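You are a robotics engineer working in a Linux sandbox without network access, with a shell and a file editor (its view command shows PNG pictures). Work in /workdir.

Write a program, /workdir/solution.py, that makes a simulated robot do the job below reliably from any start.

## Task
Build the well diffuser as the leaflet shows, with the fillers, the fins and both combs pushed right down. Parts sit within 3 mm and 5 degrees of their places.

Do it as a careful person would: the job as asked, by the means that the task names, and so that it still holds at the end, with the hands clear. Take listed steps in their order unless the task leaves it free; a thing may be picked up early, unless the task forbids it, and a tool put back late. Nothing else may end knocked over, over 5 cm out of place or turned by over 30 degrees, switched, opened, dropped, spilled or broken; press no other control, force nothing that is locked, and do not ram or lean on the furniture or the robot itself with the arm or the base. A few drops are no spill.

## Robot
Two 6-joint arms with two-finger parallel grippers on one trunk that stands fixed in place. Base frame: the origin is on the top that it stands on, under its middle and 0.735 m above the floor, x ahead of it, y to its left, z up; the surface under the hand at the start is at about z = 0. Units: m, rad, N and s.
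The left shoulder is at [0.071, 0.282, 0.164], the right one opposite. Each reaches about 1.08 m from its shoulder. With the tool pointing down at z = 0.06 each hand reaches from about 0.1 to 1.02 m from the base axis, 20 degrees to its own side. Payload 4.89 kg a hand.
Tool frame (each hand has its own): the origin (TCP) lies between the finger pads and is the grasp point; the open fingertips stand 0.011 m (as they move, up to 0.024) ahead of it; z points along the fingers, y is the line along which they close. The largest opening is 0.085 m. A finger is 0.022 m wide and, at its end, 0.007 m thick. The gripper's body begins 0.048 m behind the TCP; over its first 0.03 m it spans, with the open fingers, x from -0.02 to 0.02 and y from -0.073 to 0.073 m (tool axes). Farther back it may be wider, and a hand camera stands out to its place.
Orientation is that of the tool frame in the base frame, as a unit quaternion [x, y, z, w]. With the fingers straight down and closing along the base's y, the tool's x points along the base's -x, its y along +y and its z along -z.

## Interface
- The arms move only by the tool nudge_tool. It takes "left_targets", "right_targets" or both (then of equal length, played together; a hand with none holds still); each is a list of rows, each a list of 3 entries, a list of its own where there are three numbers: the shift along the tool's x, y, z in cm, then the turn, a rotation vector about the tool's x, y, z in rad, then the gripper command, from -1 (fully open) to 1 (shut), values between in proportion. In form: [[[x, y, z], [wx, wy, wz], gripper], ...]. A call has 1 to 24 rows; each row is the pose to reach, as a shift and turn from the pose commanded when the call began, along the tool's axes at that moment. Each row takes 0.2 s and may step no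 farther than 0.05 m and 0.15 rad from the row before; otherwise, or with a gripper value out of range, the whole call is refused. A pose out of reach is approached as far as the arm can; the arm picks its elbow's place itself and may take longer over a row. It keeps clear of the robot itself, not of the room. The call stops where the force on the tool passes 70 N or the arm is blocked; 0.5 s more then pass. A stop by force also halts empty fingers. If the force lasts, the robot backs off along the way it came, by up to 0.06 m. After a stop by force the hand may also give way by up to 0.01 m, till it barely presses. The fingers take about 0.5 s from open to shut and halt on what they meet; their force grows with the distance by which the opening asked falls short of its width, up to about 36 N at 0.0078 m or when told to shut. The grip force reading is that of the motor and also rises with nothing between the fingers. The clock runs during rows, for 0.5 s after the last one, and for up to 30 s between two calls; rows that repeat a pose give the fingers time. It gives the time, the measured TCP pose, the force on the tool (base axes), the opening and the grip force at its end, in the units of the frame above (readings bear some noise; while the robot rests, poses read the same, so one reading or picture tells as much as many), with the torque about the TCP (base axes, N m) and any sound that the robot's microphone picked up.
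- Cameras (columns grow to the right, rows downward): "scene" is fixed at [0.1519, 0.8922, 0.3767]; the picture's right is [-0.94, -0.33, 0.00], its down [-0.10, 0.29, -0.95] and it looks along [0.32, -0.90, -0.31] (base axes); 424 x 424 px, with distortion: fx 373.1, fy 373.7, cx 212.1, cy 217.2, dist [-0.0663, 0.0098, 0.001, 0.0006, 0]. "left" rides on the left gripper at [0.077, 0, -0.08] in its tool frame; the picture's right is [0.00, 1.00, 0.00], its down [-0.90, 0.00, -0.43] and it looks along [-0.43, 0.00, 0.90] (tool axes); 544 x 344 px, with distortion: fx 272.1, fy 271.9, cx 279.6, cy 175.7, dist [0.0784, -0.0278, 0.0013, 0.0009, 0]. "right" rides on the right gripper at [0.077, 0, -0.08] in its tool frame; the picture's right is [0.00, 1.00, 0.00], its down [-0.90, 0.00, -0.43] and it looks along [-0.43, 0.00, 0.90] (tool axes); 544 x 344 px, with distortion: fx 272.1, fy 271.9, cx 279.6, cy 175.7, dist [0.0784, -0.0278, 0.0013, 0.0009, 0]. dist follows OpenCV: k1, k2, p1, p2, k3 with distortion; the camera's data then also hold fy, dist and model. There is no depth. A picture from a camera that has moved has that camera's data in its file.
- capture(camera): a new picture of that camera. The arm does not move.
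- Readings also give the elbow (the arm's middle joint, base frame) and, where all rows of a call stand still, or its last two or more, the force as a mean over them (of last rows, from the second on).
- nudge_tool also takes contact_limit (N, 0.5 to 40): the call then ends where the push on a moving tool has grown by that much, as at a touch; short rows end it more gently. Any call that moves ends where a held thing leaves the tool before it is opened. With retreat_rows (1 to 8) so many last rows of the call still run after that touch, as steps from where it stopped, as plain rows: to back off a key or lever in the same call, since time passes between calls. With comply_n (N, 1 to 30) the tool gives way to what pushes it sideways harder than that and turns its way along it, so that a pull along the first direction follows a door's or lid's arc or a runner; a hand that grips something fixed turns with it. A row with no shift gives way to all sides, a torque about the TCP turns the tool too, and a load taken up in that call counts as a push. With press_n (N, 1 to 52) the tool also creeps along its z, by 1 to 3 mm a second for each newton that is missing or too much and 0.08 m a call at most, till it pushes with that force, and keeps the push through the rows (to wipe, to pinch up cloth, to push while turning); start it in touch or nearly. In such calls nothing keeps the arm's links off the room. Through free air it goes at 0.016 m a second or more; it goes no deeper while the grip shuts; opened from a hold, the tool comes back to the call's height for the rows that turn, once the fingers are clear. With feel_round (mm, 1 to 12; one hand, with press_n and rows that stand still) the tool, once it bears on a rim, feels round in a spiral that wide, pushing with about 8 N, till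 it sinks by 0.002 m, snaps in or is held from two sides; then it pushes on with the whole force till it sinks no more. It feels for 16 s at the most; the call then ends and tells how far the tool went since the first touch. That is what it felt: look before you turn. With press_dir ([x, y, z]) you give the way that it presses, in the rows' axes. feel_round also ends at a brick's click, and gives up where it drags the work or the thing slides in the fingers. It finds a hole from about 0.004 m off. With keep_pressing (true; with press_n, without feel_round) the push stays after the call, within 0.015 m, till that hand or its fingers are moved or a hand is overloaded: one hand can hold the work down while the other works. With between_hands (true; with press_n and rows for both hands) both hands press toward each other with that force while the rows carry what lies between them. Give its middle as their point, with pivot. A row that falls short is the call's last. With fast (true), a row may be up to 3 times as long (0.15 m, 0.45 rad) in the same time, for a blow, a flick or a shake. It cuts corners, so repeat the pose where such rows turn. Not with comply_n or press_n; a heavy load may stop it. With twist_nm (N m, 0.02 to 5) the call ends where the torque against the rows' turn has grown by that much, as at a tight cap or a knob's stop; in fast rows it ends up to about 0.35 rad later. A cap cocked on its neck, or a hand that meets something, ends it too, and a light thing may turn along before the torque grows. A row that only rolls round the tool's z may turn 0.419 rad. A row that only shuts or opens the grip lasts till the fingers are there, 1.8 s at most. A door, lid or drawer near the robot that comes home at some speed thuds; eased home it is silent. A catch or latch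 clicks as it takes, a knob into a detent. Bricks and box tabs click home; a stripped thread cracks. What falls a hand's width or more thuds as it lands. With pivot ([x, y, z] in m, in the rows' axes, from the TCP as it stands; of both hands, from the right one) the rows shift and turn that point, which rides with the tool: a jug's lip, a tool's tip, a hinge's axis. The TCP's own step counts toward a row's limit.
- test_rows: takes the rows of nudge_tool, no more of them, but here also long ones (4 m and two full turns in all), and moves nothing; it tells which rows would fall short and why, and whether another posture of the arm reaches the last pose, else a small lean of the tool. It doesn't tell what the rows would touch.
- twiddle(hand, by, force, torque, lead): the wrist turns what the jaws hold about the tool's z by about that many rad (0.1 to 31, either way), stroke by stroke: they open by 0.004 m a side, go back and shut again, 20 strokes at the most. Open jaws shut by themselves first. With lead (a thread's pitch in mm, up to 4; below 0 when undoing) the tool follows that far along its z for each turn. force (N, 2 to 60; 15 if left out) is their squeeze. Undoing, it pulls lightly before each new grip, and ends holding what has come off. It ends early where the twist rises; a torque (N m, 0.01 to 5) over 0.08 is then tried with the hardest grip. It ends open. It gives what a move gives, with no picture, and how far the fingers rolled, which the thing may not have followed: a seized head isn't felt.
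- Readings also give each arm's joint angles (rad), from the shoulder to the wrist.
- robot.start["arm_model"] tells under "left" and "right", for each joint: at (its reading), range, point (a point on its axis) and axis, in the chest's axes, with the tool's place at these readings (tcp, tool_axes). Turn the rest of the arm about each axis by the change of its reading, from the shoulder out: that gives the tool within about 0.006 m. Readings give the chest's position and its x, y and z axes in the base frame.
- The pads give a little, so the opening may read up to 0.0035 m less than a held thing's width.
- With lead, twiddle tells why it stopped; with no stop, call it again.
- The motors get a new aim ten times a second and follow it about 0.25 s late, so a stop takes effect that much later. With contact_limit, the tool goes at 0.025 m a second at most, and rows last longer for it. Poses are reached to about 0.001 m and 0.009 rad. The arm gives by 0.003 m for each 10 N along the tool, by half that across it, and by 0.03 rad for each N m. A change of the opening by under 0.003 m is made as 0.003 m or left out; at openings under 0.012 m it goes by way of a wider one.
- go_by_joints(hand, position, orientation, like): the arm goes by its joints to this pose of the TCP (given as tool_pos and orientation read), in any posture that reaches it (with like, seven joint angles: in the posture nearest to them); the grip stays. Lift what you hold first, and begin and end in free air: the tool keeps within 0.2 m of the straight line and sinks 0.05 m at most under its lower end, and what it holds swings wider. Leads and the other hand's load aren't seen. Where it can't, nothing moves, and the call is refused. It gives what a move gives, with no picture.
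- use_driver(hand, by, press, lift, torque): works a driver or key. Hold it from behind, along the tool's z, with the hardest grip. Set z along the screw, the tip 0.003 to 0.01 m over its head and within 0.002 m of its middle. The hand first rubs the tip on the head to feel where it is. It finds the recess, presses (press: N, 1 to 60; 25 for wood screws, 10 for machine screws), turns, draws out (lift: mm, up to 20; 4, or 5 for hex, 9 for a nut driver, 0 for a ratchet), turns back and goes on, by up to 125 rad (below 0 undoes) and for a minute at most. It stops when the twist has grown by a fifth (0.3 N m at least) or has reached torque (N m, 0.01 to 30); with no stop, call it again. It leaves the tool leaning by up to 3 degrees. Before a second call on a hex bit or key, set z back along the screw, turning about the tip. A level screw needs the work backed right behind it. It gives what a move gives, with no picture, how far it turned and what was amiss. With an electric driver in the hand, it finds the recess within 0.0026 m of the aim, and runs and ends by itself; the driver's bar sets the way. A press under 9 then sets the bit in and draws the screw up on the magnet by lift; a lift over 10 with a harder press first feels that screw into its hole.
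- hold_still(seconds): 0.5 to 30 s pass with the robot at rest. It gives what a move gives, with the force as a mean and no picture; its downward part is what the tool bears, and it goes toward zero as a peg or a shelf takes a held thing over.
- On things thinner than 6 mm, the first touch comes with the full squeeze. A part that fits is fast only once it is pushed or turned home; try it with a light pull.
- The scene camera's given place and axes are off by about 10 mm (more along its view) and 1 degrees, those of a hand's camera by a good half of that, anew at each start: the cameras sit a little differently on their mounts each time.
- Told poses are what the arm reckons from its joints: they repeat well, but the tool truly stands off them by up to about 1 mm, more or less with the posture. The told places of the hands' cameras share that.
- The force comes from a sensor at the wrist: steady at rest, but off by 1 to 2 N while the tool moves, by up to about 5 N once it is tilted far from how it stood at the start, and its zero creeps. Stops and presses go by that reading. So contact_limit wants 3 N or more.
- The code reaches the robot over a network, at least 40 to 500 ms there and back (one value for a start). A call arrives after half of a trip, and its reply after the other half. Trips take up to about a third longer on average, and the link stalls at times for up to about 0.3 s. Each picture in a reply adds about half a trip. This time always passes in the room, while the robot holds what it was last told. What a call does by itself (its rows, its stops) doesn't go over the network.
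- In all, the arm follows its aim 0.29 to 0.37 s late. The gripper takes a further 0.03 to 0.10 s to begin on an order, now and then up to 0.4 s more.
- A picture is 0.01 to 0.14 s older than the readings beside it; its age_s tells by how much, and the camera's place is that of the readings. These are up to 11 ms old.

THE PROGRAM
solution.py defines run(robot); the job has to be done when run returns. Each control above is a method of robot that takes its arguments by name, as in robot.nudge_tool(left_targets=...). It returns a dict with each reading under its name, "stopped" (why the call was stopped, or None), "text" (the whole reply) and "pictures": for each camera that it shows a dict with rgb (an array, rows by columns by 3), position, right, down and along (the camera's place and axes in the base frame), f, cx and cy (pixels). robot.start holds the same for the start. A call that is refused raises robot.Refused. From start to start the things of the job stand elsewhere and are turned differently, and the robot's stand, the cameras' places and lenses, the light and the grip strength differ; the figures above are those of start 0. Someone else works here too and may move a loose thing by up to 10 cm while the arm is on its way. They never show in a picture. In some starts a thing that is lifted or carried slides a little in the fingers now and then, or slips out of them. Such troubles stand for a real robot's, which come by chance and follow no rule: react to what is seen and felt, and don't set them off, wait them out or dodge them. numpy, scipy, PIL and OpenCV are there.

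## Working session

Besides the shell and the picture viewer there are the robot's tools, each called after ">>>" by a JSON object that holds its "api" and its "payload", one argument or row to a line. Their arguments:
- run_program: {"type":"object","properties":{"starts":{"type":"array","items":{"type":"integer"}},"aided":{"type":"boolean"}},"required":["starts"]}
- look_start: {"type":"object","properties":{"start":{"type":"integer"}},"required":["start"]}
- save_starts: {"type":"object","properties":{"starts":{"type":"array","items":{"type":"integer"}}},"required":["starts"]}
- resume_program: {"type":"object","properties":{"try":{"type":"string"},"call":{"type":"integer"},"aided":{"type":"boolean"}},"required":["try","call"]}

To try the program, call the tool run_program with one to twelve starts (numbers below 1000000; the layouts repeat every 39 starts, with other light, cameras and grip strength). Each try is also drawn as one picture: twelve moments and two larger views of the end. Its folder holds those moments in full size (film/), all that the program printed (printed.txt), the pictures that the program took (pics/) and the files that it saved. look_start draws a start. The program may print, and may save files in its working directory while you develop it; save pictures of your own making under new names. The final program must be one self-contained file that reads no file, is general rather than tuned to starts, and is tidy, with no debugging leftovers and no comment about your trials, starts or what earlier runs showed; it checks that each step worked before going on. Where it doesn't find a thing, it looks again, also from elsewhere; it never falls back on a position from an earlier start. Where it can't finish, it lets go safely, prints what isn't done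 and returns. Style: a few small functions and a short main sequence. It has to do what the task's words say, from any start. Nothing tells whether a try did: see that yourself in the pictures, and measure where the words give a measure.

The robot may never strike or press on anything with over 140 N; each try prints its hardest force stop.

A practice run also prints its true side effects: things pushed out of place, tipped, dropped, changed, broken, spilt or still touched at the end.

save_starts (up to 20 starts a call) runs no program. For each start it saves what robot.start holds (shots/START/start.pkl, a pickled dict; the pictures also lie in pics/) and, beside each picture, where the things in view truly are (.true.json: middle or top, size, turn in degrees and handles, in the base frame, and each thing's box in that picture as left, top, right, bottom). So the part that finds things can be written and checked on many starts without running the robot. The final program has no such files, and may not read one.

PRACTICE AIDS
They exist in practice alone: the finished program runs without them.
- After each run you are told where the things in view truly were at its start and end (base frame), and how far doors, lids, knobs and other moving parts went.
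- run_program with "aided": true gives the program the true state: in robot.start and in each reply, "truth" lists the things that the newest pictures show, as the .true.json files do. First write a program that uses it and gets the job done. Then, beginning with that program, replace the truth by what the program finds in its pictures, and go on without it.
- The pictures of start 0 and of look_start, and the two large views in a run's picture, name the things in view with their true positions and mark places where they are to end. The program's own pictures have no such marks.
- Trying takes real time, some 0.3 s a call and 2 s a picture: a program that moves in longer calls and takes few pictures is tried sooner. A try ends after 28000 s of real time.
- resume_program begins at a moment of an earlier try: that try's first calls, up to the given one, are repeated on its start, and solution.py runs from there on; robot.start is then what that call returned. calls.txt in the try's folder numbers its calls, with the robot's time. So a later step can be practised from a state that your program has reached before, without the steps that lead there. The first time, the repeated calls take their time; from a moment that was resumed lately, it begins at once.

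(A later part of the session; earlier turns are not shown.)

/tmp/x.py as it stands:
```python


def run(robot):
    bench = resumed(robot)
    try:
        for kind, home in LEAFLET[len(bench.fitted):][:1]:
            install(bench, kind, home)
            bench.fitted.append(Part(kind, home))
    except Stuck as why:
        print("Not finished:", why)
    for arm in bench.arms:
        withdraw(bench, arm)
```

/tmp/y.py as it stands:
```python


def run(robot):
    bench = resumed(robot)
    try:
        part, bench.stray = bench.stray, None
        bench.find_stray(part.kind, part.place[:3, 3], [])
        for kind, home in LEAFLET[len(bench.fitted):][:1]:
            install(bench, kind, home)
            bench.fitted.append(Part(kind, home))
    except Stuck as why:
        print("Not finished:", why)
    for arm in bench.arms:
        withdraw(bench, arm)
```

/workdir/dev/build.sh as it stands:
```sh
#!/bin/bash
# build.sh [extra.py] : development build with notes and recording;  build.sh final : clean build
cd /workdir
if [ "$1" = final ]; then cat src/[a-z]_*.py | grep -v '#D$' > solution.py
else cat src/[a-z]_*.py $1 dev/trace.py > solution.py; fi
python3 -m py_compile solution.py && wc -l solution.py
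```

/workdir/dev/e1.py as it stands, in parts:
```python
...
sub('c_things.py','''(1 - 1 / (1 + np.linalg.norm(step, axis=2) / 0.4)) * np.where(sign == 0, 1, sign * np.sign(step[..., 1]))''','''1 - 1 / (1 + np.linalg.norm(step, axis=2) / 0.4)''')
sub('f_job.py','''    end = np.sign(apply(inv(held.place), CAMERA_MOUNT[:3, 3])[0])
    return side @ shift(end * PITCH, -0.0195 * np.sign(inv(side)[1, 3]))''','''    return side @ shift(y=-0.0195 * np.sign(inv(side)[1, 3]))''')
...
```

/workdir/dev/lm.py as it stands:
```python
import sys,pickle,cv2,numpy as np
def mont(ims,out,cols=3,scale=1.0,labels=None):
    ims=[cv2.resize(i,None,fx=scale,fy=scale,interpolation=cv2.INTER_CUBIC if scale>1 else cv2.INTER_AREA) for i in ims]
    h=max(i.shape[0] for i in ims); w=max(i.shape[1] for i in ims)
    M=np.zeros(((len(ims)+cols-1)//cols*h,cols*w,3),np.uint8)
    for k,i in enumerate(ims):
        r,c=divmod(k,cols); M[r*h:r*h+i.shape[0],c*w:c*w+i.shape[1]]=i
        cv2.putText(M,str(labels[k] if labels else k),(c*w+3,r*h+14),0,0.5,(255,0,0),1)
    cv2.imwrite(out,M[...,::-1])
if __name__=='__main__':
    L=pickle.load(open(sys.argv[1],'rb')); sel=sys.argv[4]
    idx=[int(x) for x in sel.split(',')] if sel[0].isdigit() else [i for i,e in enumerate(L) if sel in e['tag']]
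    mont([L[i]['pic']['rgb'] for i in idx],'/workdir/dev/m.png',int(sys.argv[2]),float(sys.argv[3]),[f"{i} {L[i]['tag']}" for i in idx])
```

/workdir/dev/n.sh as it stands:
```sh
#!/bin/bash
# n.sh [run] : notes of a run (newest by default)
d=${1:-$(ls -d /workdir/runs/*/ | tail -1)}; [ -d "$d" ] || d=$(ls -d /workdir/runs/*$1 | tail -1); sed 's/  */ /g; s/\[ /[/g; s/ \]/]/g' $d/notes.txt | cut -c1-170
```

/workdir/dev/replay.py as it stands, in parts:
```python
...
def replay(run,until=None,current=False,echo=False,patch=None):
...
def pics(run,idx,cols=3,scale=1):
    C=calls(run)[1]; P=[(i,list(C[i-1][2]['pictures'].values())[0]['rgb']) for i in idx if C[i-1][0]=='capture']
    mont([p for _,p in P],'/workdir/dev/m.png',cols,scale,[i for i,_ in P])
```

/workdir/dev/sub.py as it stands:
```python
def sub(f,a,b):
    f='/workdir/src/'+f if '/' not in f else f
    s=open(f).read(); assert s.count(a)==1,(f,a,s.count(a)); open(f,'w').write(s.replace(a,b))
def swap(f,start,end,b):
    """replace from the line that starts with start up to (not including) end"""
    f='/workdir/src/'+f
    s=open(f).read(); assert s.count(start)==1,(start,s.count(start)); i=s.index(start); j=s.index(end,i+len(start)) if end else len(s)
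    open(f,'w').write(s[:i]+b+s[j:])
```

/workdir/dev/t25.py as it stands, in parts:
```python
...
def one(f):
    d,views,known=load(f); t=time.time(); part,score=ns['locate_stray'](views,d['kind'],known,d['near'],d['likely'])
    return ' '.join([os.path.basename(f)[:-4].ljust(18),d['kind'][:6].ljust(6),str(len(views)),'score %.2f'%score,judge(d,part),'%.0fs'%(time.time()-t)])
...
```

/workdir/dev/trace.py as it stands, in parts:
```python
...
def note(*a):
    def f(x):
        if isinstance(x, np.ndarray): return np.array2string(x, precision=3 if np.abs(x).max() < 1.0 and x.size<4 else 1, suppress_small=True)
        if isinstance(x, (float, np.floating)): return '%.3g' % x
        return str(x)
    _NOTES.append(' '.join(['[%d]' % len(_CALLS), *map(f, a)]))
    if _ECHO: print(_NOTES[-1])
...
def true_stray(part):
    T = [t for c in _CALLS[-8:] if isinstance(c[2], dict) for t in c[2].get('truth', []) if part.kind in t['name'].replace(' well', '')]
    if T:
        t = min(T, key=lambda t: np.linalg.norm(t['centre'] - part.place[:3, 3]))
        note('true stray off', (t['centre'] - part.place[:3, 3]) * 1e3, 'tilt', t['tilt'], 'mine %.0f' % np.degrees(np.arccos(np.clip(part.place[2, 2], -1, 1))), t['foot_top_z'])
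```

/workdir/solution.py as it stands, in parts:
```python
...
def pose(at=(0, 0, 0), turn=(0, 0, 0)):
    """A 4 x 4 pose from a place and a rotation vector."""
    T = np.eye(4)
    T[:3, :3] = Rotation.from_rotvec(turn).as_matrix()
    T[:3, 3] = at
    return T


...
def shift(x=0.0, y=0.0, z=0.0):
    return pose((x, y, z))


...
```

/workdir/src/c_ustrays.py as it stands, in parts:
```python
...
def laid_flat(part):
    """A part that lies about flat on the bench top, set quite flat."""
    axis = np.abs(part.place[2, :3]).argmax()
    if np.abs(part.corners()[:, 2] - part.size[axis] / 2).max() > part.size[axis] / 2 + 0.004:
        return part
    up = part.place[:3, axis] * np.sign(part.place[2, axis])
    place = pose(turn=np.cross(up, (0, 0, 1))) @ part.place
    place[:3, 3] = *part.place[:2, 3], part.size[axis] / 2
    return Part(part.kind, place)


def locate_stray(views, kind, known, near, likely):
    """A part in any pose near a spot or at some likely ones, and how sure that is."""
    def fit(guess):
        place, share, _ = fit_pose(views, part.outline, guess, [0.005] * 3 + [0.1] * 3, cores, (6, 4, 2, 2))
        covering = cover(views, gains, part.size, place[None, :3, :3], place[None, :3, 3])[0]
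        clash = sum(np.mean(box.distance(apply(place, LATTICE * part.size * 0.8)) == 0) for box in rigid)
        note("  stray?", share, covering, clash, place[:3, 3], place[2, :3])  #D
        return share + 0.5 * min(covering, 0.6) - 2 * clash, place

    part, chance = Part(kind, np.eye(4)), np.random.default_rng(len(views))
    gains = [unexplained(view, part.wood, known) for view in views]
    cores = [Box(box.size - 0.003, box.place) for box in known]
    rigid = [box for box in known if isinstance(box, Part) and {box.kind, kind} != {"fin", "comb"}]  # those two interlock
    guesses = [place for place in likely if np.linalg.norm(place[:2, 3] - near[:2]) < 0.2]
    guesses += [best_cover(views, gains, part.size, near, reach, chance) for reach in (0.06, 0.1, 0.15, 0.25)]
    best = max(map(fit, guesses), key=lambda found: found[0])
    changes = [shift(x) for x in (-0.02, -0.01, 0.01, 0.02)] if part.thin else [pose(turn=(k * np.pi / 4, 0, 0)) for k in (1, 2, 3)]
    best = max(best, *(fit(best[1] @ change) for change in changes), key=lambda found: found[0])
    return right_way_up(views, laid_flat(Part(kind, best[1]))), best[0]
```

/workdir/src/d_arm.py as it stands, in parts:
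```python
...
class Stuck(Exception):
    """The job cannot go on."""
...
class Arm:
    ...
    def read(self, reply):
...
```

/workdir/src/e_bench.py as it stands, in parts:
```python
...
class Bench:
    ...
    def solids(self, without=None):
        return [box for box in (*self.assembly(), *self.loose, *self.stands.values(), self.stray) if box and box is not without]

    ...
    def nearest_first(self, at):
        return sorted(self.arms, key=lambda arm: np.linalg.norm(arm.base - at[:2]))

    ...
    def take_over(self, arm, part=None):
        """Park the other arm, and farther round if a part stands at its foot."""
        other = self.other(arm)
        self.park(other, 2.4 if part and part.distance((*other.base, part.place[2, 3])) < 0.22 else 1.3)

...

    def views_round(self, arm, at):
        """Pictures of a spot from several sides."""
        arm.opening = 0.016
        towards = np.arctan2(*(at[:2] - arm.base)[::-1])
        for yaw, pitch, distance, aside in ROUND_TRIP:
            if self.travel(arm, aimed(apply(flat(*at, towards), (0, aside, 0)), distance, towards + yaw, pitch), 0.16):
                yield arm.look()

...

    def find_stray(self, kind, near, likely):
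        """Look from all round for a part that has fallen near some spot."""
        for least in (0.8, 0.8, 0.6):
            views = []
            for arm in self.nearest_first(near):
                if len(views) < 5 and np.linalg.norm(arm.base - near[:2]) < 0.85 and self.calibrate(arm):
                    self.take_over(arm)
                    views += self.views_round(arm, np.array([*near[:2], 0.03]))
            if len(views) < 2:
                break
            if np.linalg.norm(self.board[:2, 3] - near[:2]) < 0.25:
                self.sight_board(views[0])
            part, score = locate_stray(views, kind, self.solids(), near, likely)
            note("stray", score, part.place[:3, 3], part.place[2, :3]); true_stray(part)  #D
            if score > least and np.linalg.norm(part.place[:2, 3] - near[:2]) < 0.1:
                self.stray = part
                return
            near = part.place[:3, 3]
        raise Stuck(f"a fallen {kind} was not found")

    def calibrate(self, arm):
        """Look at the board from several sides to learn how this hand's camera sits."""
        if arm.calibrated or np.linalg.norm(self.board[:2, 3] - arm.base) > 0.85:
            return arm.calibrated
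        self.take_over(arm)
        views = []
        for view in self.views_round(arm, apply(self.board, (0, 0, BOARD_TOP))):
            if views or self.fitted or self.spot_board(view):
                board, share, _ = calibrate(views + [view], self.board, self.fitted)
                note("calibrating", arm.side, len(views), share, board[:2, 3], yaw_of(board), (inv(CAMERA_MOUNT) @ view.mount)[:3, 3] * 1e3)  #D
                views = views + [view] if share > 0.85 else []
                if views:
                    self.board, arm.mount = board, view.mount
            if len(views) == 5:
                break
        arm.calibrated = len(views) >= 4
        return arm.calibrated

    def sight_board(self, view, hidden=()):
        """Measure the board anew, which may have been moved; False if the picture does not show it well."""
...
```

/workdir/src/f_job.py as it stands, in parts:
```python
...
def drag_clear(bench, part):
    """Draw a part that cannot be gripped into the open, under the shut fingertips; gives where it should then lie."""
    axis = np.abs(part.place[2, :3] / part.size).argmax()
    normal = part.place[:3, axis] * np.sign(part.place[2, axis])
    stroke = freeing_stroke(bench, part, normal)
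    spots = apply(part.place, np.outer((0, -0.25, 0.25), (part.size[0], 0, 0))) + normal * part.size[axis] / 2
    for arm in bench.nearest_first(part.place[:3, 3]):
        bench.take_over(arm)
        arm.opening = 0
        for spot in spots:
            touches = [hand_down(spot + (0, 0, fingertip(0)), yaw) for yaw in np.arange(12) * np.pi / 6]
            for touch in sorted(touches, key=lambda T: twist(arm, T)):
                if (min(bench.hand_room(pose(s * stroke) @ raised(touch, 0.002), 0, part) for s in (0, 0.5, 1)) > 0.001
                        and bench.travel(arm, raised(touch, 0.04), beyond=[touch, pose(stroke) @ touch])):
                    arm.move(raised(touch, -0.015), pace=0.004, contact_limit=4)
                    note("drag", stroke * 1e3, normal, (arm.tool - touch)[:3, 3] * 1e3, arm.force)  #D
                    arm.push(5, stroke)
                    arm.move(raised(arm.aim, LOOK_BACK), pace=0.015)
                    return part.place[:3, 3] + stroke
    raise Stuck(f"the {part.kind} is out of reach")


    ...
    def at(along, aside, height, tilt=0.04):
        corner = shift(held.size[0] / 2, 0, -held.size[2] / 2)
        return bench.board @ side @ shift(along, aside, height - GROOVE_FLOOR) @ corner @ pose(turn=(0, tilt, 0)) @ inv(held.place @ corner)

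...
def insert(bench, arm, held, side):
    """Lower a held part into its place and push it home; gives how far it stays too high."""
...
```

```bash
cd /workdir/dev; ./n.sh | grep -v 'stray?' | head -70; python3 resume.py 039_start5 193 /tmp/x.py; ./n.sh 039_start5 | grep -B3 -A3 '^\[190\] part'
```

```text
[25] board 0.84 outline 0 [0.067 0.239] -1.28
[25] cuts [0.05, 0.05]
[25] stray 0.998 [0.369 -0.167 0.013] [0.003 -0.941 0.339]
[25] true stray off [-12.4 -0.4 -0.3] tilt 72 mine 70 [-0.001, 0.027]
[32] drag [-83.1 -34.4 0.] [0.015 -0.339 0.941] [0.7 -0.8 3.3] [0.3 0. 2.2]
[34] push 0.5 -> [0.7 0.5 0.4] [0.1 0.1 0.1]
[60] board 0.875 outline 2 [-0.031 -0.219] 0.134
[60] cuts [0.04, 1.54]
[60] stray 0.947 [0.339 -0.176 0.003] [0. -1. 0.]
[60] true stray off [-1. 0.2 0.] tilt 90 mine 90 [0.0, 0.006]
[67] drag [-17.6 -88.3 0.] [-0. -0. 1.] [-0.376 0.259 -0.112] [0.3 0.6 1.8]
[69] push 3.7 -> [1. 2.1 4.1] [0. 0. 0.]
[95] board 0.92 outline 3 [0.114 -0.223] 0.217
[95] cuts [0.04, 0.05]
[95] stray 1.04 [0.309 -0.259 0.003] [0. -1. -0.]
[95] true stray off [10.9 7.3 0.] tilt 90 mine 90 [0.0, 0.006]
[96] == comb right at [0.309 -0.259 0.003] grip 1 [-0.034 -0.017 0.] 1.22e-16
[101] pinch True [-0. 0.4 3.1] [0.2 0.4 -0.1]
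[102] gripped 0.064
[113] pinch True [-0.951 0.172 -0.247] [2.5 0.7 0.1]
[114] gripped 0.0059
[124] board 0.769 outline 3 [-0.66 -0.659] -5.12
[124] true in hand [14.8 -0.1 -0.8] tilt 0
[128] push 11.2 -> [2.5 -0.8 2.7] [0.1 0.3 0.]
[128] rested [0.158 0.132 0.349] [6. 0.2 0.9] [2.5 -0.8 2.7]
[129] true in hand [14.5 0.2 -0.] tilt 0
[134] lowered True off [-0.2 0.1 31.9] [2.1 -1.3 0.]
[136] push 6.2 -> [4.6 -1.9 3.4] [-0.5 0. -0.2]
[136] felt False off [-1. 0. 31.3] [4.6 -1.9 3.4]
[138] board 0.597 outline 2 [-2.6 -0.5] -8.36
[138] true in hand [14.2 0.1 -0.1] tilt 0
[142] push 9.9 -> [2.3 -2.2 4.5] [0.1 0.3 0.]
[142] rested [-1.1 -0.2 -0.4] [2. -3.3 12.5] [2.3 -2.2 4.5]
[143] true in hand [14.6 -0.4 -0.] tilt 0
[148] lowered True off [0.7 -0.1 31.5] [2.1 -0.7 0.1]
[150] push 7.1 -> [4. -2.2 1.9] [-1.3 0.4 0.3]
[150] felt False off [-0.9 0.3 31.5] [4. -2.2 1.9]
[152] board 0.611 outline 3 [-0.485 -0.168] -2.72
[152] true in hand [15.1 0.2 0.6] tilt 0
[156] push 12 -> [2.5 -2.6 2.4] [-0.1 0.6 0.]
[156] rested [-1. 0.5 -0.2] [4. 5.3 5.8] [2.5 -2.6 2.4]
[157] true in hand [16.3 -0.7 -0.] tilt 0
[162] lowered True off [-0.2 -0.2 31.9] [2.3 -1.4 -0.2]
[164] push 6.7 -> [3.1 -1.4 2.4] [-0.8 0.2 0.1]
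[164] felt False off [-1.4 0. 31.6] [3.1 -1.4 2.4]
[166] board 0.529 outline 3 [-2.4 -0.6] -1.2
[168] board 0.7 outline 5 [-1.2 -0.2] -0.368
[169] true in hand [15.9 -0.7 0.2] tilt 0
[173] push 11.3 -> [2.9 -2.7 2.2] [0. 0.5 -0.1]
[173] rested [-0.085 0.247 -0.364] [-2. 0.5 5.5] [2.9 -2.7 2.2]
[174] true in hand [16.1 0. -0.] tilt 0
[178] lowered True off [0.7 0.1 31.7] [2.1 -1.4 0.4]
[180] push 8.1 -> [1.8 -6. 1.6] [0.5 1. 0.]
[180] felt False off [1.4 1.6 31.5] [1.8 -6. 1.6]
1645 solution.py
[177] board 0.924 outline 0 [0.403 0.18] 0.189
[177] check 80 0
[182] == fin left at [0.455 0.267 0.045] grip 0 [0.016 -0. 0.041] -1.22e-16
[190] part fin 0.755 0.896 [0.2 0.1 2.4] [0.242 0.008] -4.82
[190] ends 0.819
[192] pinch True [-0. 0.6 1.1] [0.4 0.1 1.]
[193] gripped 0.0039
```

```bash
cd /workdir/dev; ./n.sh 044_start0 | grep -E '^\[(25|60|95)\]'; cat t25.py t35.py; ls strays | wc -l;  python3 -c "
from replay import *
pics('044_start0',range(70,96),4,0.75)"
```

```text
[25] board 0.84 outline 0 [0.067 0.239] -1.28
[25] stray? 0.667 0.728 0 [0.347 -0.168 0.013] [-0.006 0.942 0.337]
[25] stray? 0.671 0.728 0 [0.346 -0.168 0.013] [-0.006 0.941 0.338]
[25] stray? 0.685 0.728 0 [0.346 -0.168 0.013] [0.007 0.942 -0.335]
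[25] stray? 0.668 0.729 0 [0.347 -0.168 0.013] [-0.007 0.942 0.337]
[25] stray? 0.645 0.413 0 [0.328 -0.169 0.013] [0.004 0.941 -0.338]
[25] stray? 0.697 0.61 0 [0.341 -0.168 0.013] [0.006 0.941 -0.337]
[25] stray? 0.817 0.276 0 [0.358 -0.167 0.013] [0.007 0.943 -0.332]
[25] stray? 0.698 0.703 0 [0.369 -0.167 0.013] [0.003 0.941 -0.339]
[25] cuts [0.05, 0.05]
[25] stray 0.998 [0.369 -0.167 0.013] [0.003 -0.941 0.339]
[25] true stray off [-12.4 -0.4 -0.3] tilt 72 mine 70 [-0.001, 0.027]
[60] board 0.875 outline 2 [-0.031 -0.219] 0.134
[60] stray? 0.35 0.172 0 [0.37 -0.165 0.021] [-0.051 -0.946 0.322]
[60] stray? 0.489 0.645 0 [0.327 -0.177 0.009] [0.032 0.978 0.206]
[60] stray? 0.557 0.681 0 [0.327 -0.177 0.006] [-0.009 0.975 -0.221]
[60] stray? 0.619 0.7 0 [0.328 -0.177 0.004] [0.001 0.997 -0.081]
[60] stray? 0.626 0.7 0 [0.328 -0.177 0.004] [0.001 0.997 -0.08]
[60] stray? 0.568 0.468 0 [0.311 -0.177 0.004] [-0. 0.996 -0.086]
[60] stray? 0.62 0.585 0 [0.323 -0.177 0.004] [0. 0.997 -0.078]
[60] stray? 0.846 0.201 0 [0.339 -0.176 0.003] [0.004 1. -0.023]
[60] stray? 0.642 0.654 0 [0.351 -0.176 0.004] [-0.003 0.997 -0.078]
[60] cuts [0.04, 1.54]
[60] stray 0.947 [0.339 -0.176 0.003] [0. -1. 0.]
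[60] true stray off [-1. 0.2 0.] tilt 90 mine 90 [0.0, 0.006]
[95] board 0.92 outline 3 [0.114 -0.223] 0.217
[95] stray? 0.351 -0.414 0 [0.339 -0.176 -0.] [0.002 -0.998 -0.058]
[95] stray? 0.733 0.765 0 [0.309 -0.259 0.003] [0. 1. 0.004]
[95] stray? 0.734 0.765 0 [0.309 -0.259 0.003] [0. 1. 0.004]
[95] stray? 0.735 0.766 0 [0.309 -0.259 0.003] [0. 1. 0.004]
[95] stray? 0.738 0.766 0 [0.309 -0.259 0.003] [0. 1. 0.004]
[95] stray? 0.662 0.426 0 [0.295 -0.267 0.003] [0. 1. 0.003]
[95] stray? 0.732 0.765 0 [0.309 -0.259 0.003] [0. 1. 0.004]
[95] stray? 0.887 0.218 0 [0.321 -0.253 0.003] [0.001 1. 0.002]
[95] stray? 0.886 0.218 0 [0.321 -0.253 0.003] [0.001 1. 0.001]
[95] cuts [0.04, 0.05]
[95] stray 1.04 [0.309 -0.259 0.003] [0. -1. -0.]
[95] true stray off [10.9 7.3 0.] tilt 90 mine 90 [0.0, 0.006]
"""t25.py [filter] : evaluate the stray finder;  t25.py name show [view indices]"""
from replay import *
import sys,cv2,time
ns={'note':lambda *a:None}; exec(source(),ns)
def load(f):
    d=pickle.load(open(f,'rb')); views=[]
    for p,m,o in d['views']: v=ns['View'](p,m,o); v.rgb=p['rgb']; views.append(v)
    known=[ns['Part'](k,P) if k else ns['Box'](s,P) for k,s,P in d['known']]
    return d,views,known
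def draw(v,part,im=None):
    im=v.rgb.copy() if im is None else im
    for p in v.project(ns['apply'](part.place,part.outline(ns['apply'](np.linalg.inv(part.place),v.eye))[:,:3])): cv2.circle(im,(int(round(p[0])),int(round(p[1]))),0,(0,0,255),-1)
    return im
def judge(d,part):
    if not d['truth']: return 'no truth'
    t=min(d['truth'],key=lambda t:np.linalg.norm(t['centre']-part.place[:3,3])); tilt=np.degrees(np.arccos(np.clip(part.place[2,2],-1,1)))
    return 'off %5.1f tilt %3d mine %3.0f  from near %.0f'%(np.linalg.norm(t['centre']-part.place[:3,3])*1e3,t['tilt'],tilt,np.linalg.norm((t['centre']-d['near'])[:2])*1e3)
def one(f):
    d,views,known=load(f); t=time.time(); part,score=ns['locate_stray'](views,d['kind'],known,d['near'],d['likely'])
    return ' '.join([os.path.basename(f)[:-4].ljust(18),d['kind'][:6].ljust(6),str(len(views)),'score %.2f'%score,judge(d,part),'%.0fs'%(time.time()-t)])
if __name__=='__main__':
  if len(sys.argv)>2:
    d,views,known=load(f'strays/{sys.argv[1]}.pkl'); ns['note']=print
    part,score=ns['locate_stray'](views,d['kind'],known,d['near'],d['likely']); print(score,judge(d,part),d['near'],{(tuple(t['centre']),t['yaw'],t['tilt']) for t in d['truth']})
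    ims=[]
    for v in views[1::2][:3] if len(sys.argv)<4 else [views[int(k)] for k in sys.argv[3]]:
        g=ns['unexplained'](v,part.wood,known)
        ims+=[draw(v,part),draw(v,part,np.repeat((g*127+128).astype(np.uint8)[...,None],3,2))]
    mont(ims[::2]+ims[1::2],'m.png',3,1)
  else:
    import multiprocessing as mp
    F=[f for f in sorted(glob.glob('strays/*.pkl')) if len(sys.argv)<2 or sys.argv[1] in f+pickle.load(open(f,'rb'))['kind']]
    with mp.Pool(2) as p:
        for r in p.imap(one,F): print(r,flush=True)
from replay import *
import multiprocessing as mp
def one(run):
    out=[]
    C=calls(run)[1]
    def patch(ns):
        old=ns['locate_stray']
        def ls(views,kind,known,near,likely):
            T=[t for v in views for t in C[v.call-1][2].get('truth',[]) if kind in t['name'].replace(' well','') and 'holder' not in t['name']]
            out.append(dict(run=run,call=ns['R'].i,kind=kind,near=near,likely=likely,truth=T,known=[(getattr(b,'kind',None),b.size,b.place) for b in known],
              views=[(list(C[v.call-1][2]['pictures'].values())[0],v.mount,v.opening) for v in views]))
            return old(views,kind,known,near,likely)
        ns['locate_stray']=ls
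        V=ns['View'].__init__
        def init(s,p,m,o): V(s,p,m,o); s.opening=o; ns['views'].clear()
        ns['View'].__init__=init
    replay(run,patch=patch)
    for o in out: pickle.dump(o,open(f'/workdir/dev/strays/{run}_{o["call"]}.pkl','wb'))
    return run,len(out)
if __name__=='__main__':
    os.makedirs('strays',exist_ok=True)
    with mp.Pool(2,maxtasksperchild=1) as p:
        for r in p.imap(one,sys.argv[1:]): print(r,flush=True)
61
```

View /workdir/dev/m.png

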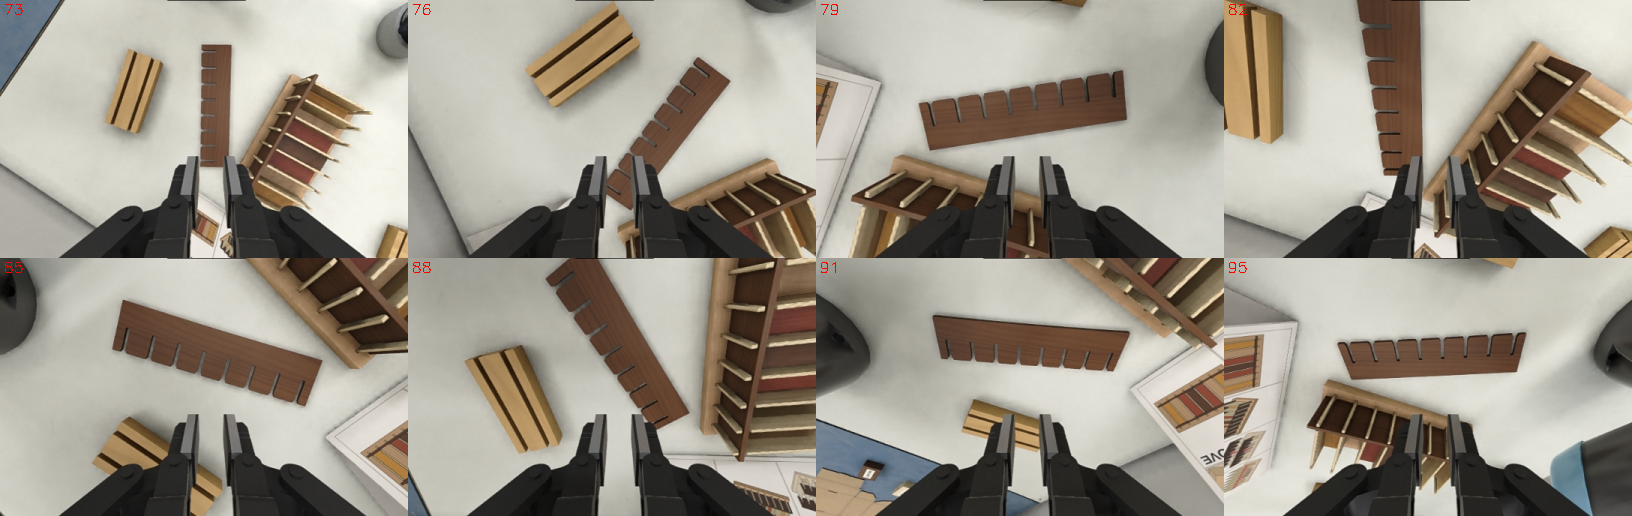

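```bash
cd /workdir/dev; python3 -c "
from sub import *
sub('c_ustrays.py','np.ceil(size / np.maximum(size / 8, 0.01)).astype(int)]','np.minimum(size // 0.01 + 1, 7)]')"
python3 - <<'EOF'
import re
s=open('/workdir/dev/replay.py').read()
EOF
python3 - <<'EOF'
import sys; sys.path.insert(0,'/workdir/dev')
import os; os.chdir('/workdir/dev')
import t35
for r in ('042_start3','043_start6','044_start0'):
    try: print(t35.one(r))
    except BaseException as e: print(r,repr(e))
EOF
export OMP_NUM_THREADS=1; time python3 t25.py > new2.txt; paste <(cut -c1-68 new2.txt) <(join -1 1 -2 1 -a1 <(cut -d' ' -f1 new2.txt) new.txt | cut -d' ' -f4-11)
```

```text
('042_start3', 2)
('043_start6', 2)
Not finished: a comb does not go in
('044_start0', 3)
031_start0_123     low fi 8 score 1.20 off   1.3 tilt 100 mine 100  	8 score 1.20 off 1.3 tilt 100 mine
031_start0_158     low fi 8 score 1.23 off   0.5 tilt 100 mine 101  	8 score 1.23 off 0.5 tilt 100 mine
031_start0_193     low fi 8 score 1.22 off   1.5 tilt 100 mine 101  	8 score 1.22 off 1.5 tilt 100 mine
031_start0_228     low fi 8 score 1.23 off   1.1 tilt 100 mine 101  	8 score 1.23 off 1.1 tilt 100 mine
031_start0_307     low fi 8 score 1.26 off   0.9 tilt   0 mine   0  	8 score 1.26 off 0.9 tilt 0 mine
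031_start0_388     middli 8 score 1.16 off   0.8 tilt   0 mine   0  	score 1.16 off 0.8 tilt 0 mine 0
031_start0_465     middli 8 score 1.17 off   1.2 tilt   0 mine   0  	score 1.17 off 1.2 tilt 0 mine 0
031_start0_528     high f 8 score 1.17 off   1.1 tilt   0 mine   0  	8 score 1.17 off 1.0 tilt 0 mine
031_start0_620     fin    8 score 0.82 off   1.2 tilt   0 mine   0  	score 0.83 off 1.2 tilt 0 mine 0
031_start0_687     fin    8 score 1.02 off   0.8 tilt  90 mine  90  	score 1.02 off 0.8 tilt 90 mine 90
031_start0_87      low fi 8 score 1.21 off   0.9 tilt 100 mine 100  	8 score 1.21 off 0.9 tilt 100 mine
031_start7_189     high f 8 score 0.84 off   1.8 tilt   0 mine   3  	8 score 0.84 off 1.8 tilt 0 mine
032_start0_188     middli 8 score 1.21 off   1.4 tilt   0 mine   0  	score 1.21 off 1.4 tilt 0 mine 0
032_start0_291     high f 8 score 1.13 off   1.0 tilt 130 mine 129  	8 score 1.13 off 1.0 tilt 130 mine
032_start0_316     high f 8 score 1.15 off   1.1 tilt 130 mine 129  	8 score 1.15 off 1.1 tilt 130 mine
032_start0_421     fin    8 score 0.43 off   4.2 tilt  25 mine  28  	score 0.66 off 0.9 tilt 25 mine 28
032_start0_88      low fi 8 score 1.21 off   0.7 tilt  98 mine  98  	8 score 1.21 off 0.7 tilt 98 mine
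032_start3_246     high f 8 score 0.85 off   1.5 tilt   0 mine   0  	8 score 0.85 off 1.5 tilt 0 mine
032_start3_93      low fi 8 score 1.10 off   1.6 tilt   0 mine   2  	8 score 1.10 off 1.6 tilt 0 mine
032_start7_156     middli 8 score 1.12 off   0.9 tilt   0 mine   0  	score 1.12 off 0.9 tilt 0 mine 0
032_start7_194     middli 8 score 1.16 off   0.7 tilt   0 mine   0  	score 1.17 off 0.7 tilt 0 mine 0
032_start7_307     fin    8 score 1.07 off   1.4 tilt 111 mine 112  	score 1.09 off 1.3 tilt 111 mine 112
032_start9_198     middli 8 score 1.25 off   0.4 tilt   0 mine   0  	score 1.25 off 0.4 tilt 0 mine 0
032_start9_255     middli 8 score 1.12 off   0.3 tilt 126 mine 125  	score 1.12 off 0.3 tilt 126 mine 125
032_start9_289     middli 8 score 1.10 off   0.7 tilt 126 mine  54  	score 1.10 off 0.7 tilt 126 mine 54
032_start9_322     middli 8 score 1.14 off   0.5 tilt 127 mine 126  	score 1.14 off 0.5 tilt 127 mine 54
032_start9_355     middli 8 score 1.10 off   0.6 tilt 127 mine 126  	score 1.10 off 0.6 tilt 127 mine 54
032_start9_388     middli 8 score 1.13 off   1.0 tilt 127 mine  54  	score 1.13 off 1.0 tilt 127 mine 54
032_start9_422     middli 8 score 1.12 off   0.5 tilt 127 mine 126  	score 1.12 off 0.5 tilt 127 mine 126
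032_start9_457     middli 8 score 1.11 off   0.6 tilt 127 mine 126  	score 1.11 off 0.6 tilt 127 mine 54
035_start23_254    fin    8 score 0.89 off   0.6 tilt   0 mine   0  	score 0.89 off 0.6 tilt 0 mine 0
035_start23_606    comb   8 score 0.84 off   0.2 tilt   0 mine   0  	score 0.83 off 0.2 tilt 0 mine 0
035_start23_631    comb   8 score 0.84 off   0.4 tilt   0 mine   0  	score 0.82 off 0.4 tilt 0 mine 0
035_start23_656    comb   8 score 0.83 off   0.2 tilt   0 mine   0  	score 0.81 off 0.2 tilt 0 mine 0
036_start28_116    low fi 8 score 1.19 off   0.5 tilt 180 mine 180  	8 score 1.19 off 0.6 tilt 180 mine
036_start28_154    low fi 8 score 1.23 off   0.6 tilt 180 mine 180  	8 score 1.24 off 0.6 tilt 180 mine
036_start28_193    low fi 8 score 1.23 off   0.8 tilt   0 mine   0  	8 score 1.23 off 0.8 tilt 0 mine
036_start28_306    high f 8 score 1.13 off   0.4 tilt   0 mine   0  	8 score 1.12 off 0.4 tilt 0 mine
036_start28_347    high f 8 score 1.24 off   0.9 tilt  90 mine  90  	8 score 1.23 off 0.9 tilt 90 mine
036_start28_861    comb   8 score 0.91 off   1.1 tilt   0 mine   0  	score 0.90 off 1.1 tilt 0 mine 0
036_start33_324    fin    8 score 0.83 off   0.4 tilt   3 mine   3  	score 0.84 off 0.4 tilt 3 mine 3
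036_start33_632    comb   8 score 0.99 off   0.5 tilt   0 mine   0  	score 0.97 off 0.5 tilt 0 mine 0
039_start0_394     fin    8 score 1.10 off   1.0 tilt  84 mine  83  	score 1.10 off 1.0 tilt 84 mine 83
039_start0_495     fin    8 score 1.14 off   1.1 tilt  83 mine  82  	score 1.14 off 1.1 tilt 83 mine 82
039_start0_778     comb   8 score 1.07 off   0.6 tilt  72 mine  71  	score 0.92 off 0.7 tilt 72 mine 71
039_start10_1036   comb   7 score 0.61 off  19.2 tilt   0 mine 113  	score 0.61 off 24.8 tilt 0 mine 112
039_start10_1061   comb   8 score 0.97 off   1.2 tilt   0 mine   0  	score 0.93 off 1.2 tilt 0 mine 0
039_start10_1100   comb   8 score 0.93 off   0.6 tilt   0 mine   0  	score 0.92 off 0.6 tilt 0 mine 0
039_start10_282    fin    8 score 0.90 off   0.7 tilt  80 mine  80  	score 0.93 off 0.7 tilt 80 mine 80
039_start10_383    fin    8 score 1.09 off   1.3 tilt  79 mine  78  	score 1.09 off 1.3 tilt 79 mine 78
039_start10_638    fin    8 score 1.10 off   0.4 tilt  90 mine  90  	score 1.12 off 0.4 tilt 90 mine 90
039_start10_663    fin    8 score 1.17 off   0.6 tilt  90 mine  90  	score 1.15 off 0.6 tilt 90 mine 90
039_start10_811    comb   8 score 0.94 off   0.6 tilt   0 mine   0  	score 0.93 off 0.7 tilt 0 mine 0
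039_start10_836    comb   8 score 0.88 off   0.7 tilt   0 mine   0  	score 0.87 off 0.7 tilt 0 mine 0
039_start10_861    comb   8 score 0.91 off   0.7 tilt   0 mine   0  	score 0.90 off 0.7 tilt 0 mine 0
039_start10_955    comb   8 score 0.67 off 115.8 tilt   0 mine   0  	score 0.67 off 110.2 tilt 0 mine 0
039_start10_981    comb   8 score 0.15 off 363.6 tilt   0 mine  44  	score 0.69 off 41.8 tilt 0 mine 99
039_start10_99     low fi 8 score 1.14 off   1.3 tilt   0 mine   0  	8 score 1.14 off 1.3 tilt 0 mine
039_start10_999    comb   2 score 0.50 off 272.5 tilt   0 mine  80  	score 0.55 off 274.2 tilt 0 mine 76
039_start3_385     fin    8 score 1.01 off   0.8 tilt  66 mine  65  	score 1.02 off 0.8 tilt 66 mine 65
039_start6_210     fin    8 score 1.09 off   1.3 tilt  73 mine  71  	score 1.08 off 1.3 tilt 73 mine 71
042_start3_35      fin    8 score 1.08 off   1.0 tilt  76 mine  75  	042_start3_35
042_start3_70      fin    8 score 1.00 off   0.8 tilt  90 mine  90  	042_start3_70
043_start6_116     fin    8 score 1.04 off   0.3 tilt  90 mine  90  	043_start6_116
043_start6_34      fin    8 score 1.07 off   1.4 tilt  90 mine  90  	043_start6_34
044_start0_25      comb   8 score 1.14 off   0.8 tilt  72 mine  71  	044_start0_25
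044_start0_60      comb   8 score 1.17 off   1.1 tilt  90 mine  90  	044_start0_60
044_start0_95      comb   8 score 1.19 off   1.3 tilt  90 mine  90  	044_start0_95
real	3m54.416s
user	7m28.495s
sys	0m7.809s
```

```bash
cd /workdir/dev; python3 t25.py 032_start0_421 show 012 | cut -c1-200
```

```text
  stray? 0.22908622908622908 0.036222324385947385 0.0 [0.39 0.24 0.05] [-0.02 -0.03  1.  ]
  stray? 0.3346303501945525 0.15489288008701613 0.144 [0.39 0.25 0.05] [-0.02 -0.45  0.89]
  stray? 0.33419689119170987 0.15531824601034072 0.144 [0.39 0.25 0.05] [-0.02 -0.45  0.89]
  stray? 0.3436724565756824 0.1556530969453457 0.088 [0.39 0.25 0.05] [-0.05  0.46 -0.88]
  stray? 0.37084398976982097 0.15424604273573306 0.08 [0.39 0.25 0.05] [0.04 0.47 0.88]
  stray? 0.25977653631284914 0.046567773234791054 0.024 [0.41 0.25 0.06] [0.01 0.47 0.88]
  stray? 0.3588082901554404 0.03979307204906643 0.024 [0.4  0.25 0.06] [0.01 0.47 0.88]
  stray? 0.4363885088919289 0.1433088642397172 0.04 [0.38 0.25 0.06] [0.01 0.47 0.88]
  stray? 0.3591455273698264 0.03858829689607652 0.0 [0.37 0.25 0.06] [-0.    0.47  0.88]
  cuts [0.32, 0.05]
0.42804294101178747 off   4.2 tilt  25 mine  28  from near 84 [0.34 0.18 0.25] {((0.382, 0.248, 0.056), 13.0, 25)}
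```

View /workdir/dev/m.png

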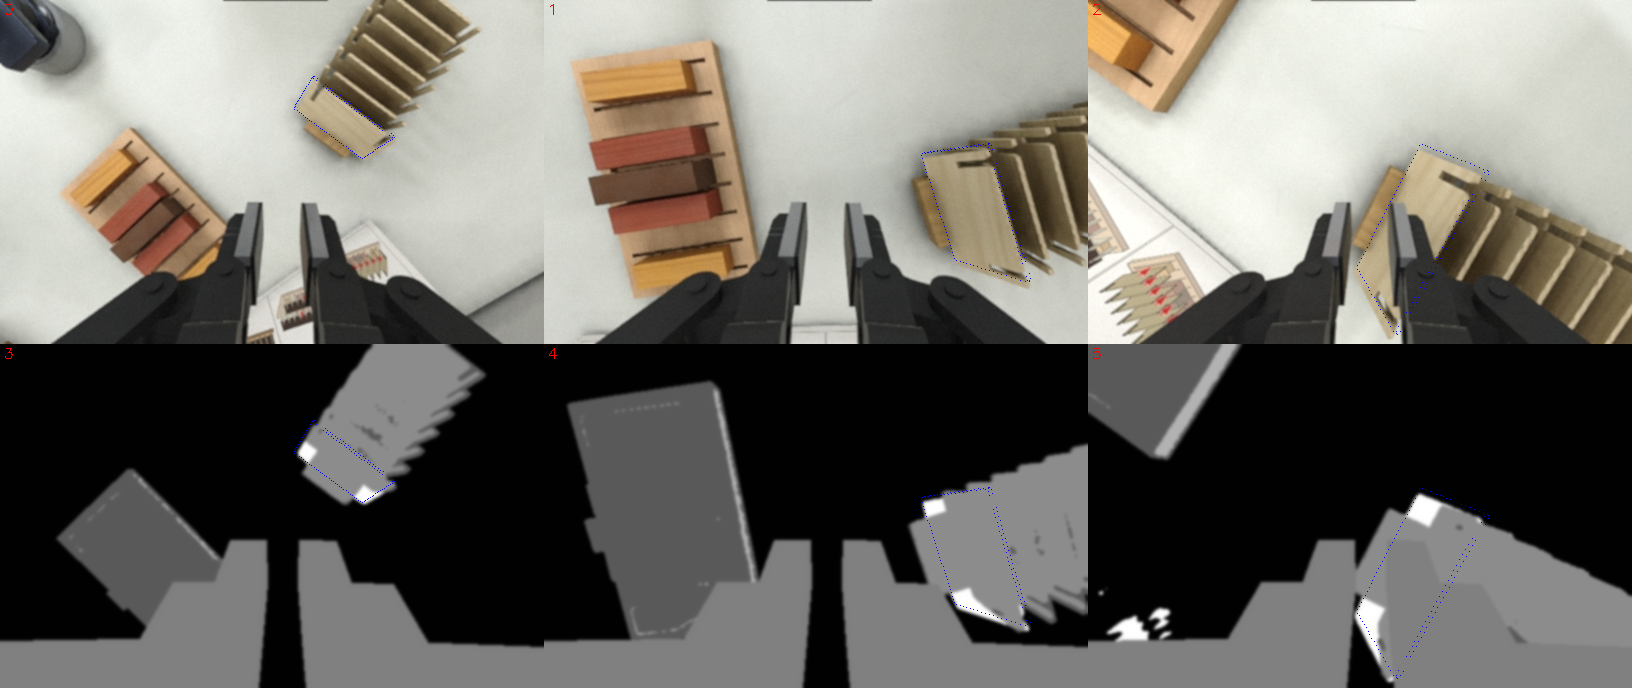

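```bash
cd /workdir/dev; python3 - <<'EOF'
from sub import *
sub('c_ustrays.py','''    changes = [shift(x) for x in (-0.02, -0.01, 0.01, 0.02)] if part.thin else [pose(turn=(k * np.pi / 4, 0, 0)) for k in (1, 2, 3)]
    best = max(best, *(fit(best[1] @ change) for change in changes), key=lambda found: found[0])
''','''    rolls = [pose(turn=(k * np.pi / 4, 0, 0)) for k in (1, 2, 3)]
    slides = [shift(x, 0, z) for x, z in ((-0.02, 0), (0.02, 0), (-0.01, 0), (0.01, 0), (0, -0.006), (0, 0.006), (0, 0))]
    for change in slides if part.thin else rolls:
        best = max(best, fit(best[1] @ change), key=lambda found: found[0])
''')
EOF
export OMP_NUM_THREADS=1; python3 t25.py 032_start0_421; python3 t25.py comb | cut -c1-70; python3 resume.py 032_start0 421 /tmp/y.py; grep -o "bench.__dict__.update({'[a-z]*'\|'stray':[A-Za-z]*\|'stands'" ../solution.py
```

```text
032_start0_421     fin    8 score 0.64 off   1.0 tilt  25 mine  28  from near 84 10s
035_start23_606    comb   8 score 0.85 off   0.2 tilt   0 mine   0  fr
035_start23_631    comb   8 score 0.84 off   0.4 tilt   0 mine   0  fr
035_start23_656    comb   8 score 0.83 off   0.2 tilt   0 mine   0  fr
036_start28_861    comb   8 score 0.91 off   1.1 tilt   0 mine   0  fr
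036_start33_632    comb   8 score 0.99 off   0.5 tilt   0 mine   0  fr
039_start0_778     comb   8 score 1.07 off   0.6 tilt  72 mine  71  fr
039_start10_1036   comb   7 score 0.64 off  15.5 tilt   0 mine 113  fr
039_start10_1061   comb   8 score 0.97 off   1.2 tilt   0 mine   0  fr
039_start10_1100   comb   8 score 0.93 off   0.6 tilt   0 mine   0  fr
039_start10_811    comb   8 score 0.94 off   0.6 tilt   0 mine   0  fr
039_start10_836    comb   8 score 0.88 off   0.7 tilt   0 mine   0  fr
039_start10_861    comb   8 score 0.91 off   0.7 tilt   0 mine   0  fr
039_start10_955    comb   8 score 0.67 off 115.8 tilt   0 mine   0  fr
039_start10_981    comb   8 score 0.22 off 334.5 tilt   0 mine  50  fr
039_start10_999    comb   2 score 0.61 off 264.2 tilt   0 mine 106  fr
044_start0_25      comb   8 score 1.14 off   0.8 tilt  72 mine  71  fr
044_start0_60      comb   8 score 1.17 off   1.1 tilt  90 mine  90  fr
044_start0_95      comb   8 score 1.19 off   1.3 tilt  90 mine  90  fr
1649 solution.py
bench.__dict__.update({'board'
'stray':Part
'stands'
```

>>> {"api": "resume_program", "payload": {
  "try": "032_start0",
  "call": 421,
  "aided": true
}}

```text
start 0: the program ran to its end; ended at 863 s after 77 calls; force stops 0; side effects: none; picture: runs/045_start0/film.png
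truly, at the start (base frame, m): grooved backboard middle [0.314, -0.067, 0.016], turned -178.0 degrees; low well filler middle [0.164, -0.188, 0.012], turned -96.0 degrees; low well filler middle [0.228, -0.257, 0.012], turned -88.0 degrees; middling well filler middle [0.218, -0.32, 0.018], turned -100.0 degrees; middling well filler middle [0.405, -0.218, 0.018], turned -109.0 degrees; high well filler middle [0.393, -0.31, 0.024], turned -109.0 degrees; plywood fin middle [0.34, 0.425, 0.045], turned 13.0 degrees; plywood fin middle [0.347, 0.397, 0.045], turned 13.0 degrees; plywood fin middle [0.353, 0.37, 0.045], turned 13.0 degrees; plywood fin middle [0.359, 0.343, 0.045], turned 13.0 degrees; plywood fin middle [0.366, 0.316, 0.045], turned 13.0 degrees; plywood fin middle [0.372, 0.288, 0.045], turned 13.0 degrees; plywood fin middle [0.379, 0.261, 0.045], turned 13.0 degrees; plywood fin middle [0.385, 0.234, 0.045], turned 13.0 degrees; walnut comb middle [0.378, -0.399, 0.04], turned 10.0 degrees; walnut comb middle [0.384, -0.435, 0.04], turned 10.0 degrees
truly, at the end (base frame, m): grooved backboard middle [0.314, -0.068, 0.016], turned -177.0 degrees; low well filler middle [0.416, -0.063, 0.03], turned 3.0 degrees; plywood fin middle [0.34, 0.425, 0.045], turned 13.0 degrees; plywood fin middle [0.347, 0.397, 0.045], turned 13.0 degrees; plywood fin middle [0.353, 0.37, 0.045], turned 13.0 degrees; plywood fin middle [0.359, 0.343, 0.045], turned 13.0 degrees; plywood fin middle [0.366, 0.316, 0.045], turned 13.0 degrees; plywood fin middle [0.372, 0.288, 0.045], turned 13.0 degrees; plywood fin middle [0.378, 0.263, 0.045], turned 13.0 degrees; plywood fin middle [0.382, 0.248, 0.056], turned 13.0 degrees; walnut comb middle [0.378, -0.399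, 0.04], turned 10.0 degrees; walnut comb middle [0.384, -0.435, 0.04], turned 10.0 degrees; three-inch tile block middle [0.413, 0.706, 0.038], turned -96.0 degrees; maple sample middle [0.289, -0.794, 0.008], turned -102.0 degrees; three-inch tile block middle [0.407, 0.627, 0.038], turned -101.0 degrees; walnut sample middle [0.195, -0.738, 0.008], turned -93.0 degrees
Not finished: a fallen fin was not found
```

```bash
cd /workdir/dev; ./n.sh | grep -v 'stray?' | head -70;  python3 t25.py 039_start10_955 show 024 | cut -c1-200 | tail -3
```

```text
[25] cuts [2.24, 0.04]
[25] stray 0.511 [0.382 0.249 0.055] [-0.004 0.474 0.881]
[25] true stray off [-0.457 -0.949 0.59] tilt 25 mine 28 [0.021, 0.09]
[50] cuts [0.08, 0.41]
[50] stray 0.276 [0.369 0.262 0.029] [0.171 -0.902 0.396]
[50] true stray off [9.3 1.2 15.8] tilt 4 mine 67 [0.008, 0.082]
[75] cuts [0.06, 0.37]
[75] stray 0.547 [0.378 0.266 0.015] [0.01 -0.966 -0.258]
[75] true stray off [0.1 -2.9 29.6] tilt 4 mine 105 [0.008, 0.082]
  stray? 0.640560593569662 0.04097710101494928 0.0 [ 0.32 -0.25  0.03] [-0. -0.  1.]
  cuts [0.4, 0.4]
0.6662551990046494 off 115.8 tilt   0 mine   0  from near 126 [ 0.32 -0.24  0.25] {((0.308, -0.098, 0.05), 177.0, 0), ((0.395, -0.34, 0.032), 131.0, 0)}
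```

View /workdir/dev/m.png

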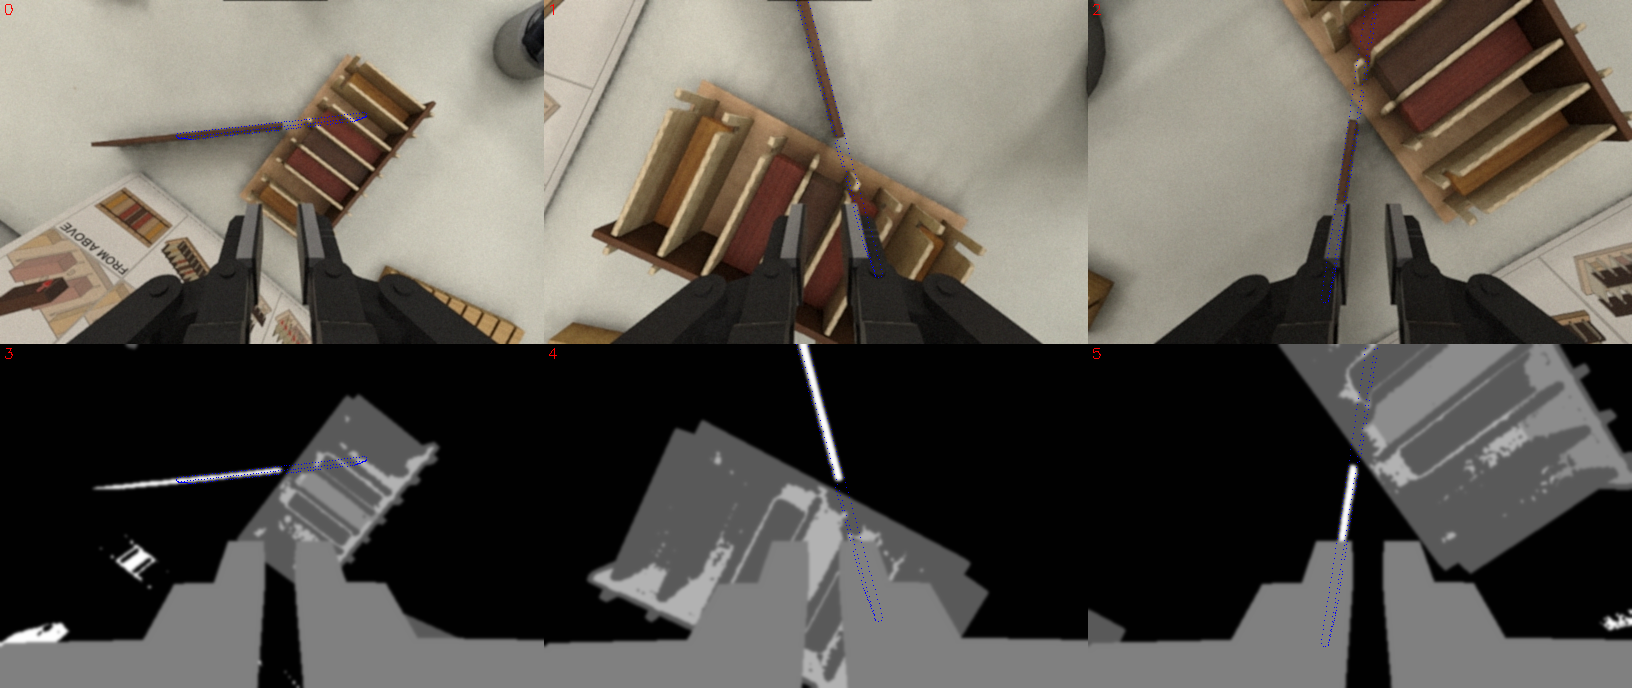

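```bash
cd /workdir/dev; python3 - <<'EOF'
from sub import *
sub('f_job.py','axis = np.abs(part.place[2, :3] / part.size).argmax()','axis = np.abs(part.place[2, :3]).argmax()')
swap('e_bench.py','    def find_stray(','    def calibrate(','''    def find_stray(self, kind, near, likely):
        """Look from all round for a part that has fallen near some spot, and again while that leaves a doubt."""
        best, self.stray = 0.4, None
        known = self.solids
        found = None
        for turn in (0, 0.3, -0.3):
            views = []
            for arm in self.nearest_first(near):
                if len(views) < 5 and np.linalg.norm(arm.base - near[:2]) < 0.85 and self.calibrate(arm):
                    self.take_over(arm)
                    views += self.views_round(arm, np.array([*near[:2], 0.03]), turn)
            if len(views) < 2:
                break
            if np.linalg.norm(self.board[:2, 3] - near[:2]) < 0.25:
                self.sight_board(views[0])
            part, score = locate_stray(views, kind, self.solids(), near, [found.place, *likely] if found else likely)
            note("stray", score, part.place[:3, 3], part.place[2, :3]); true_stray(part)  #D
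            central = np.linalg.norm(part.place[:2, 3] - near[:2]) < 0.1
            if score > best or central and score > 0.8:
                best, found = score, part
            if central and score > 0.8:
                break
            near = (found or part).place[:3, 3]
        if not found:
            raise Stuck(f"a fallen {kind} was not found")
        self.stray = found

''')
sub('e_bench.py','''        best, self.stray = 0.4, None
        known = self.solids
        found = None
''','''        best, found = 0.4, None
''')
sub('e_bench.py','''    def views_round(self, arm, at):''','''    def views_round(self, arm, at, turn=0.0):''')
sub('e_bench.py','''        towards = np.arctan2(*(at[:2] - arm.base)[::-1])''','''        towards = np.arctan2(*(at[:2] - arm.base)[::-1]) + turn''')
EOF
python3 resume.py 032_start0 421 /tmp/y.py
```

```text
1654 solution.py
```

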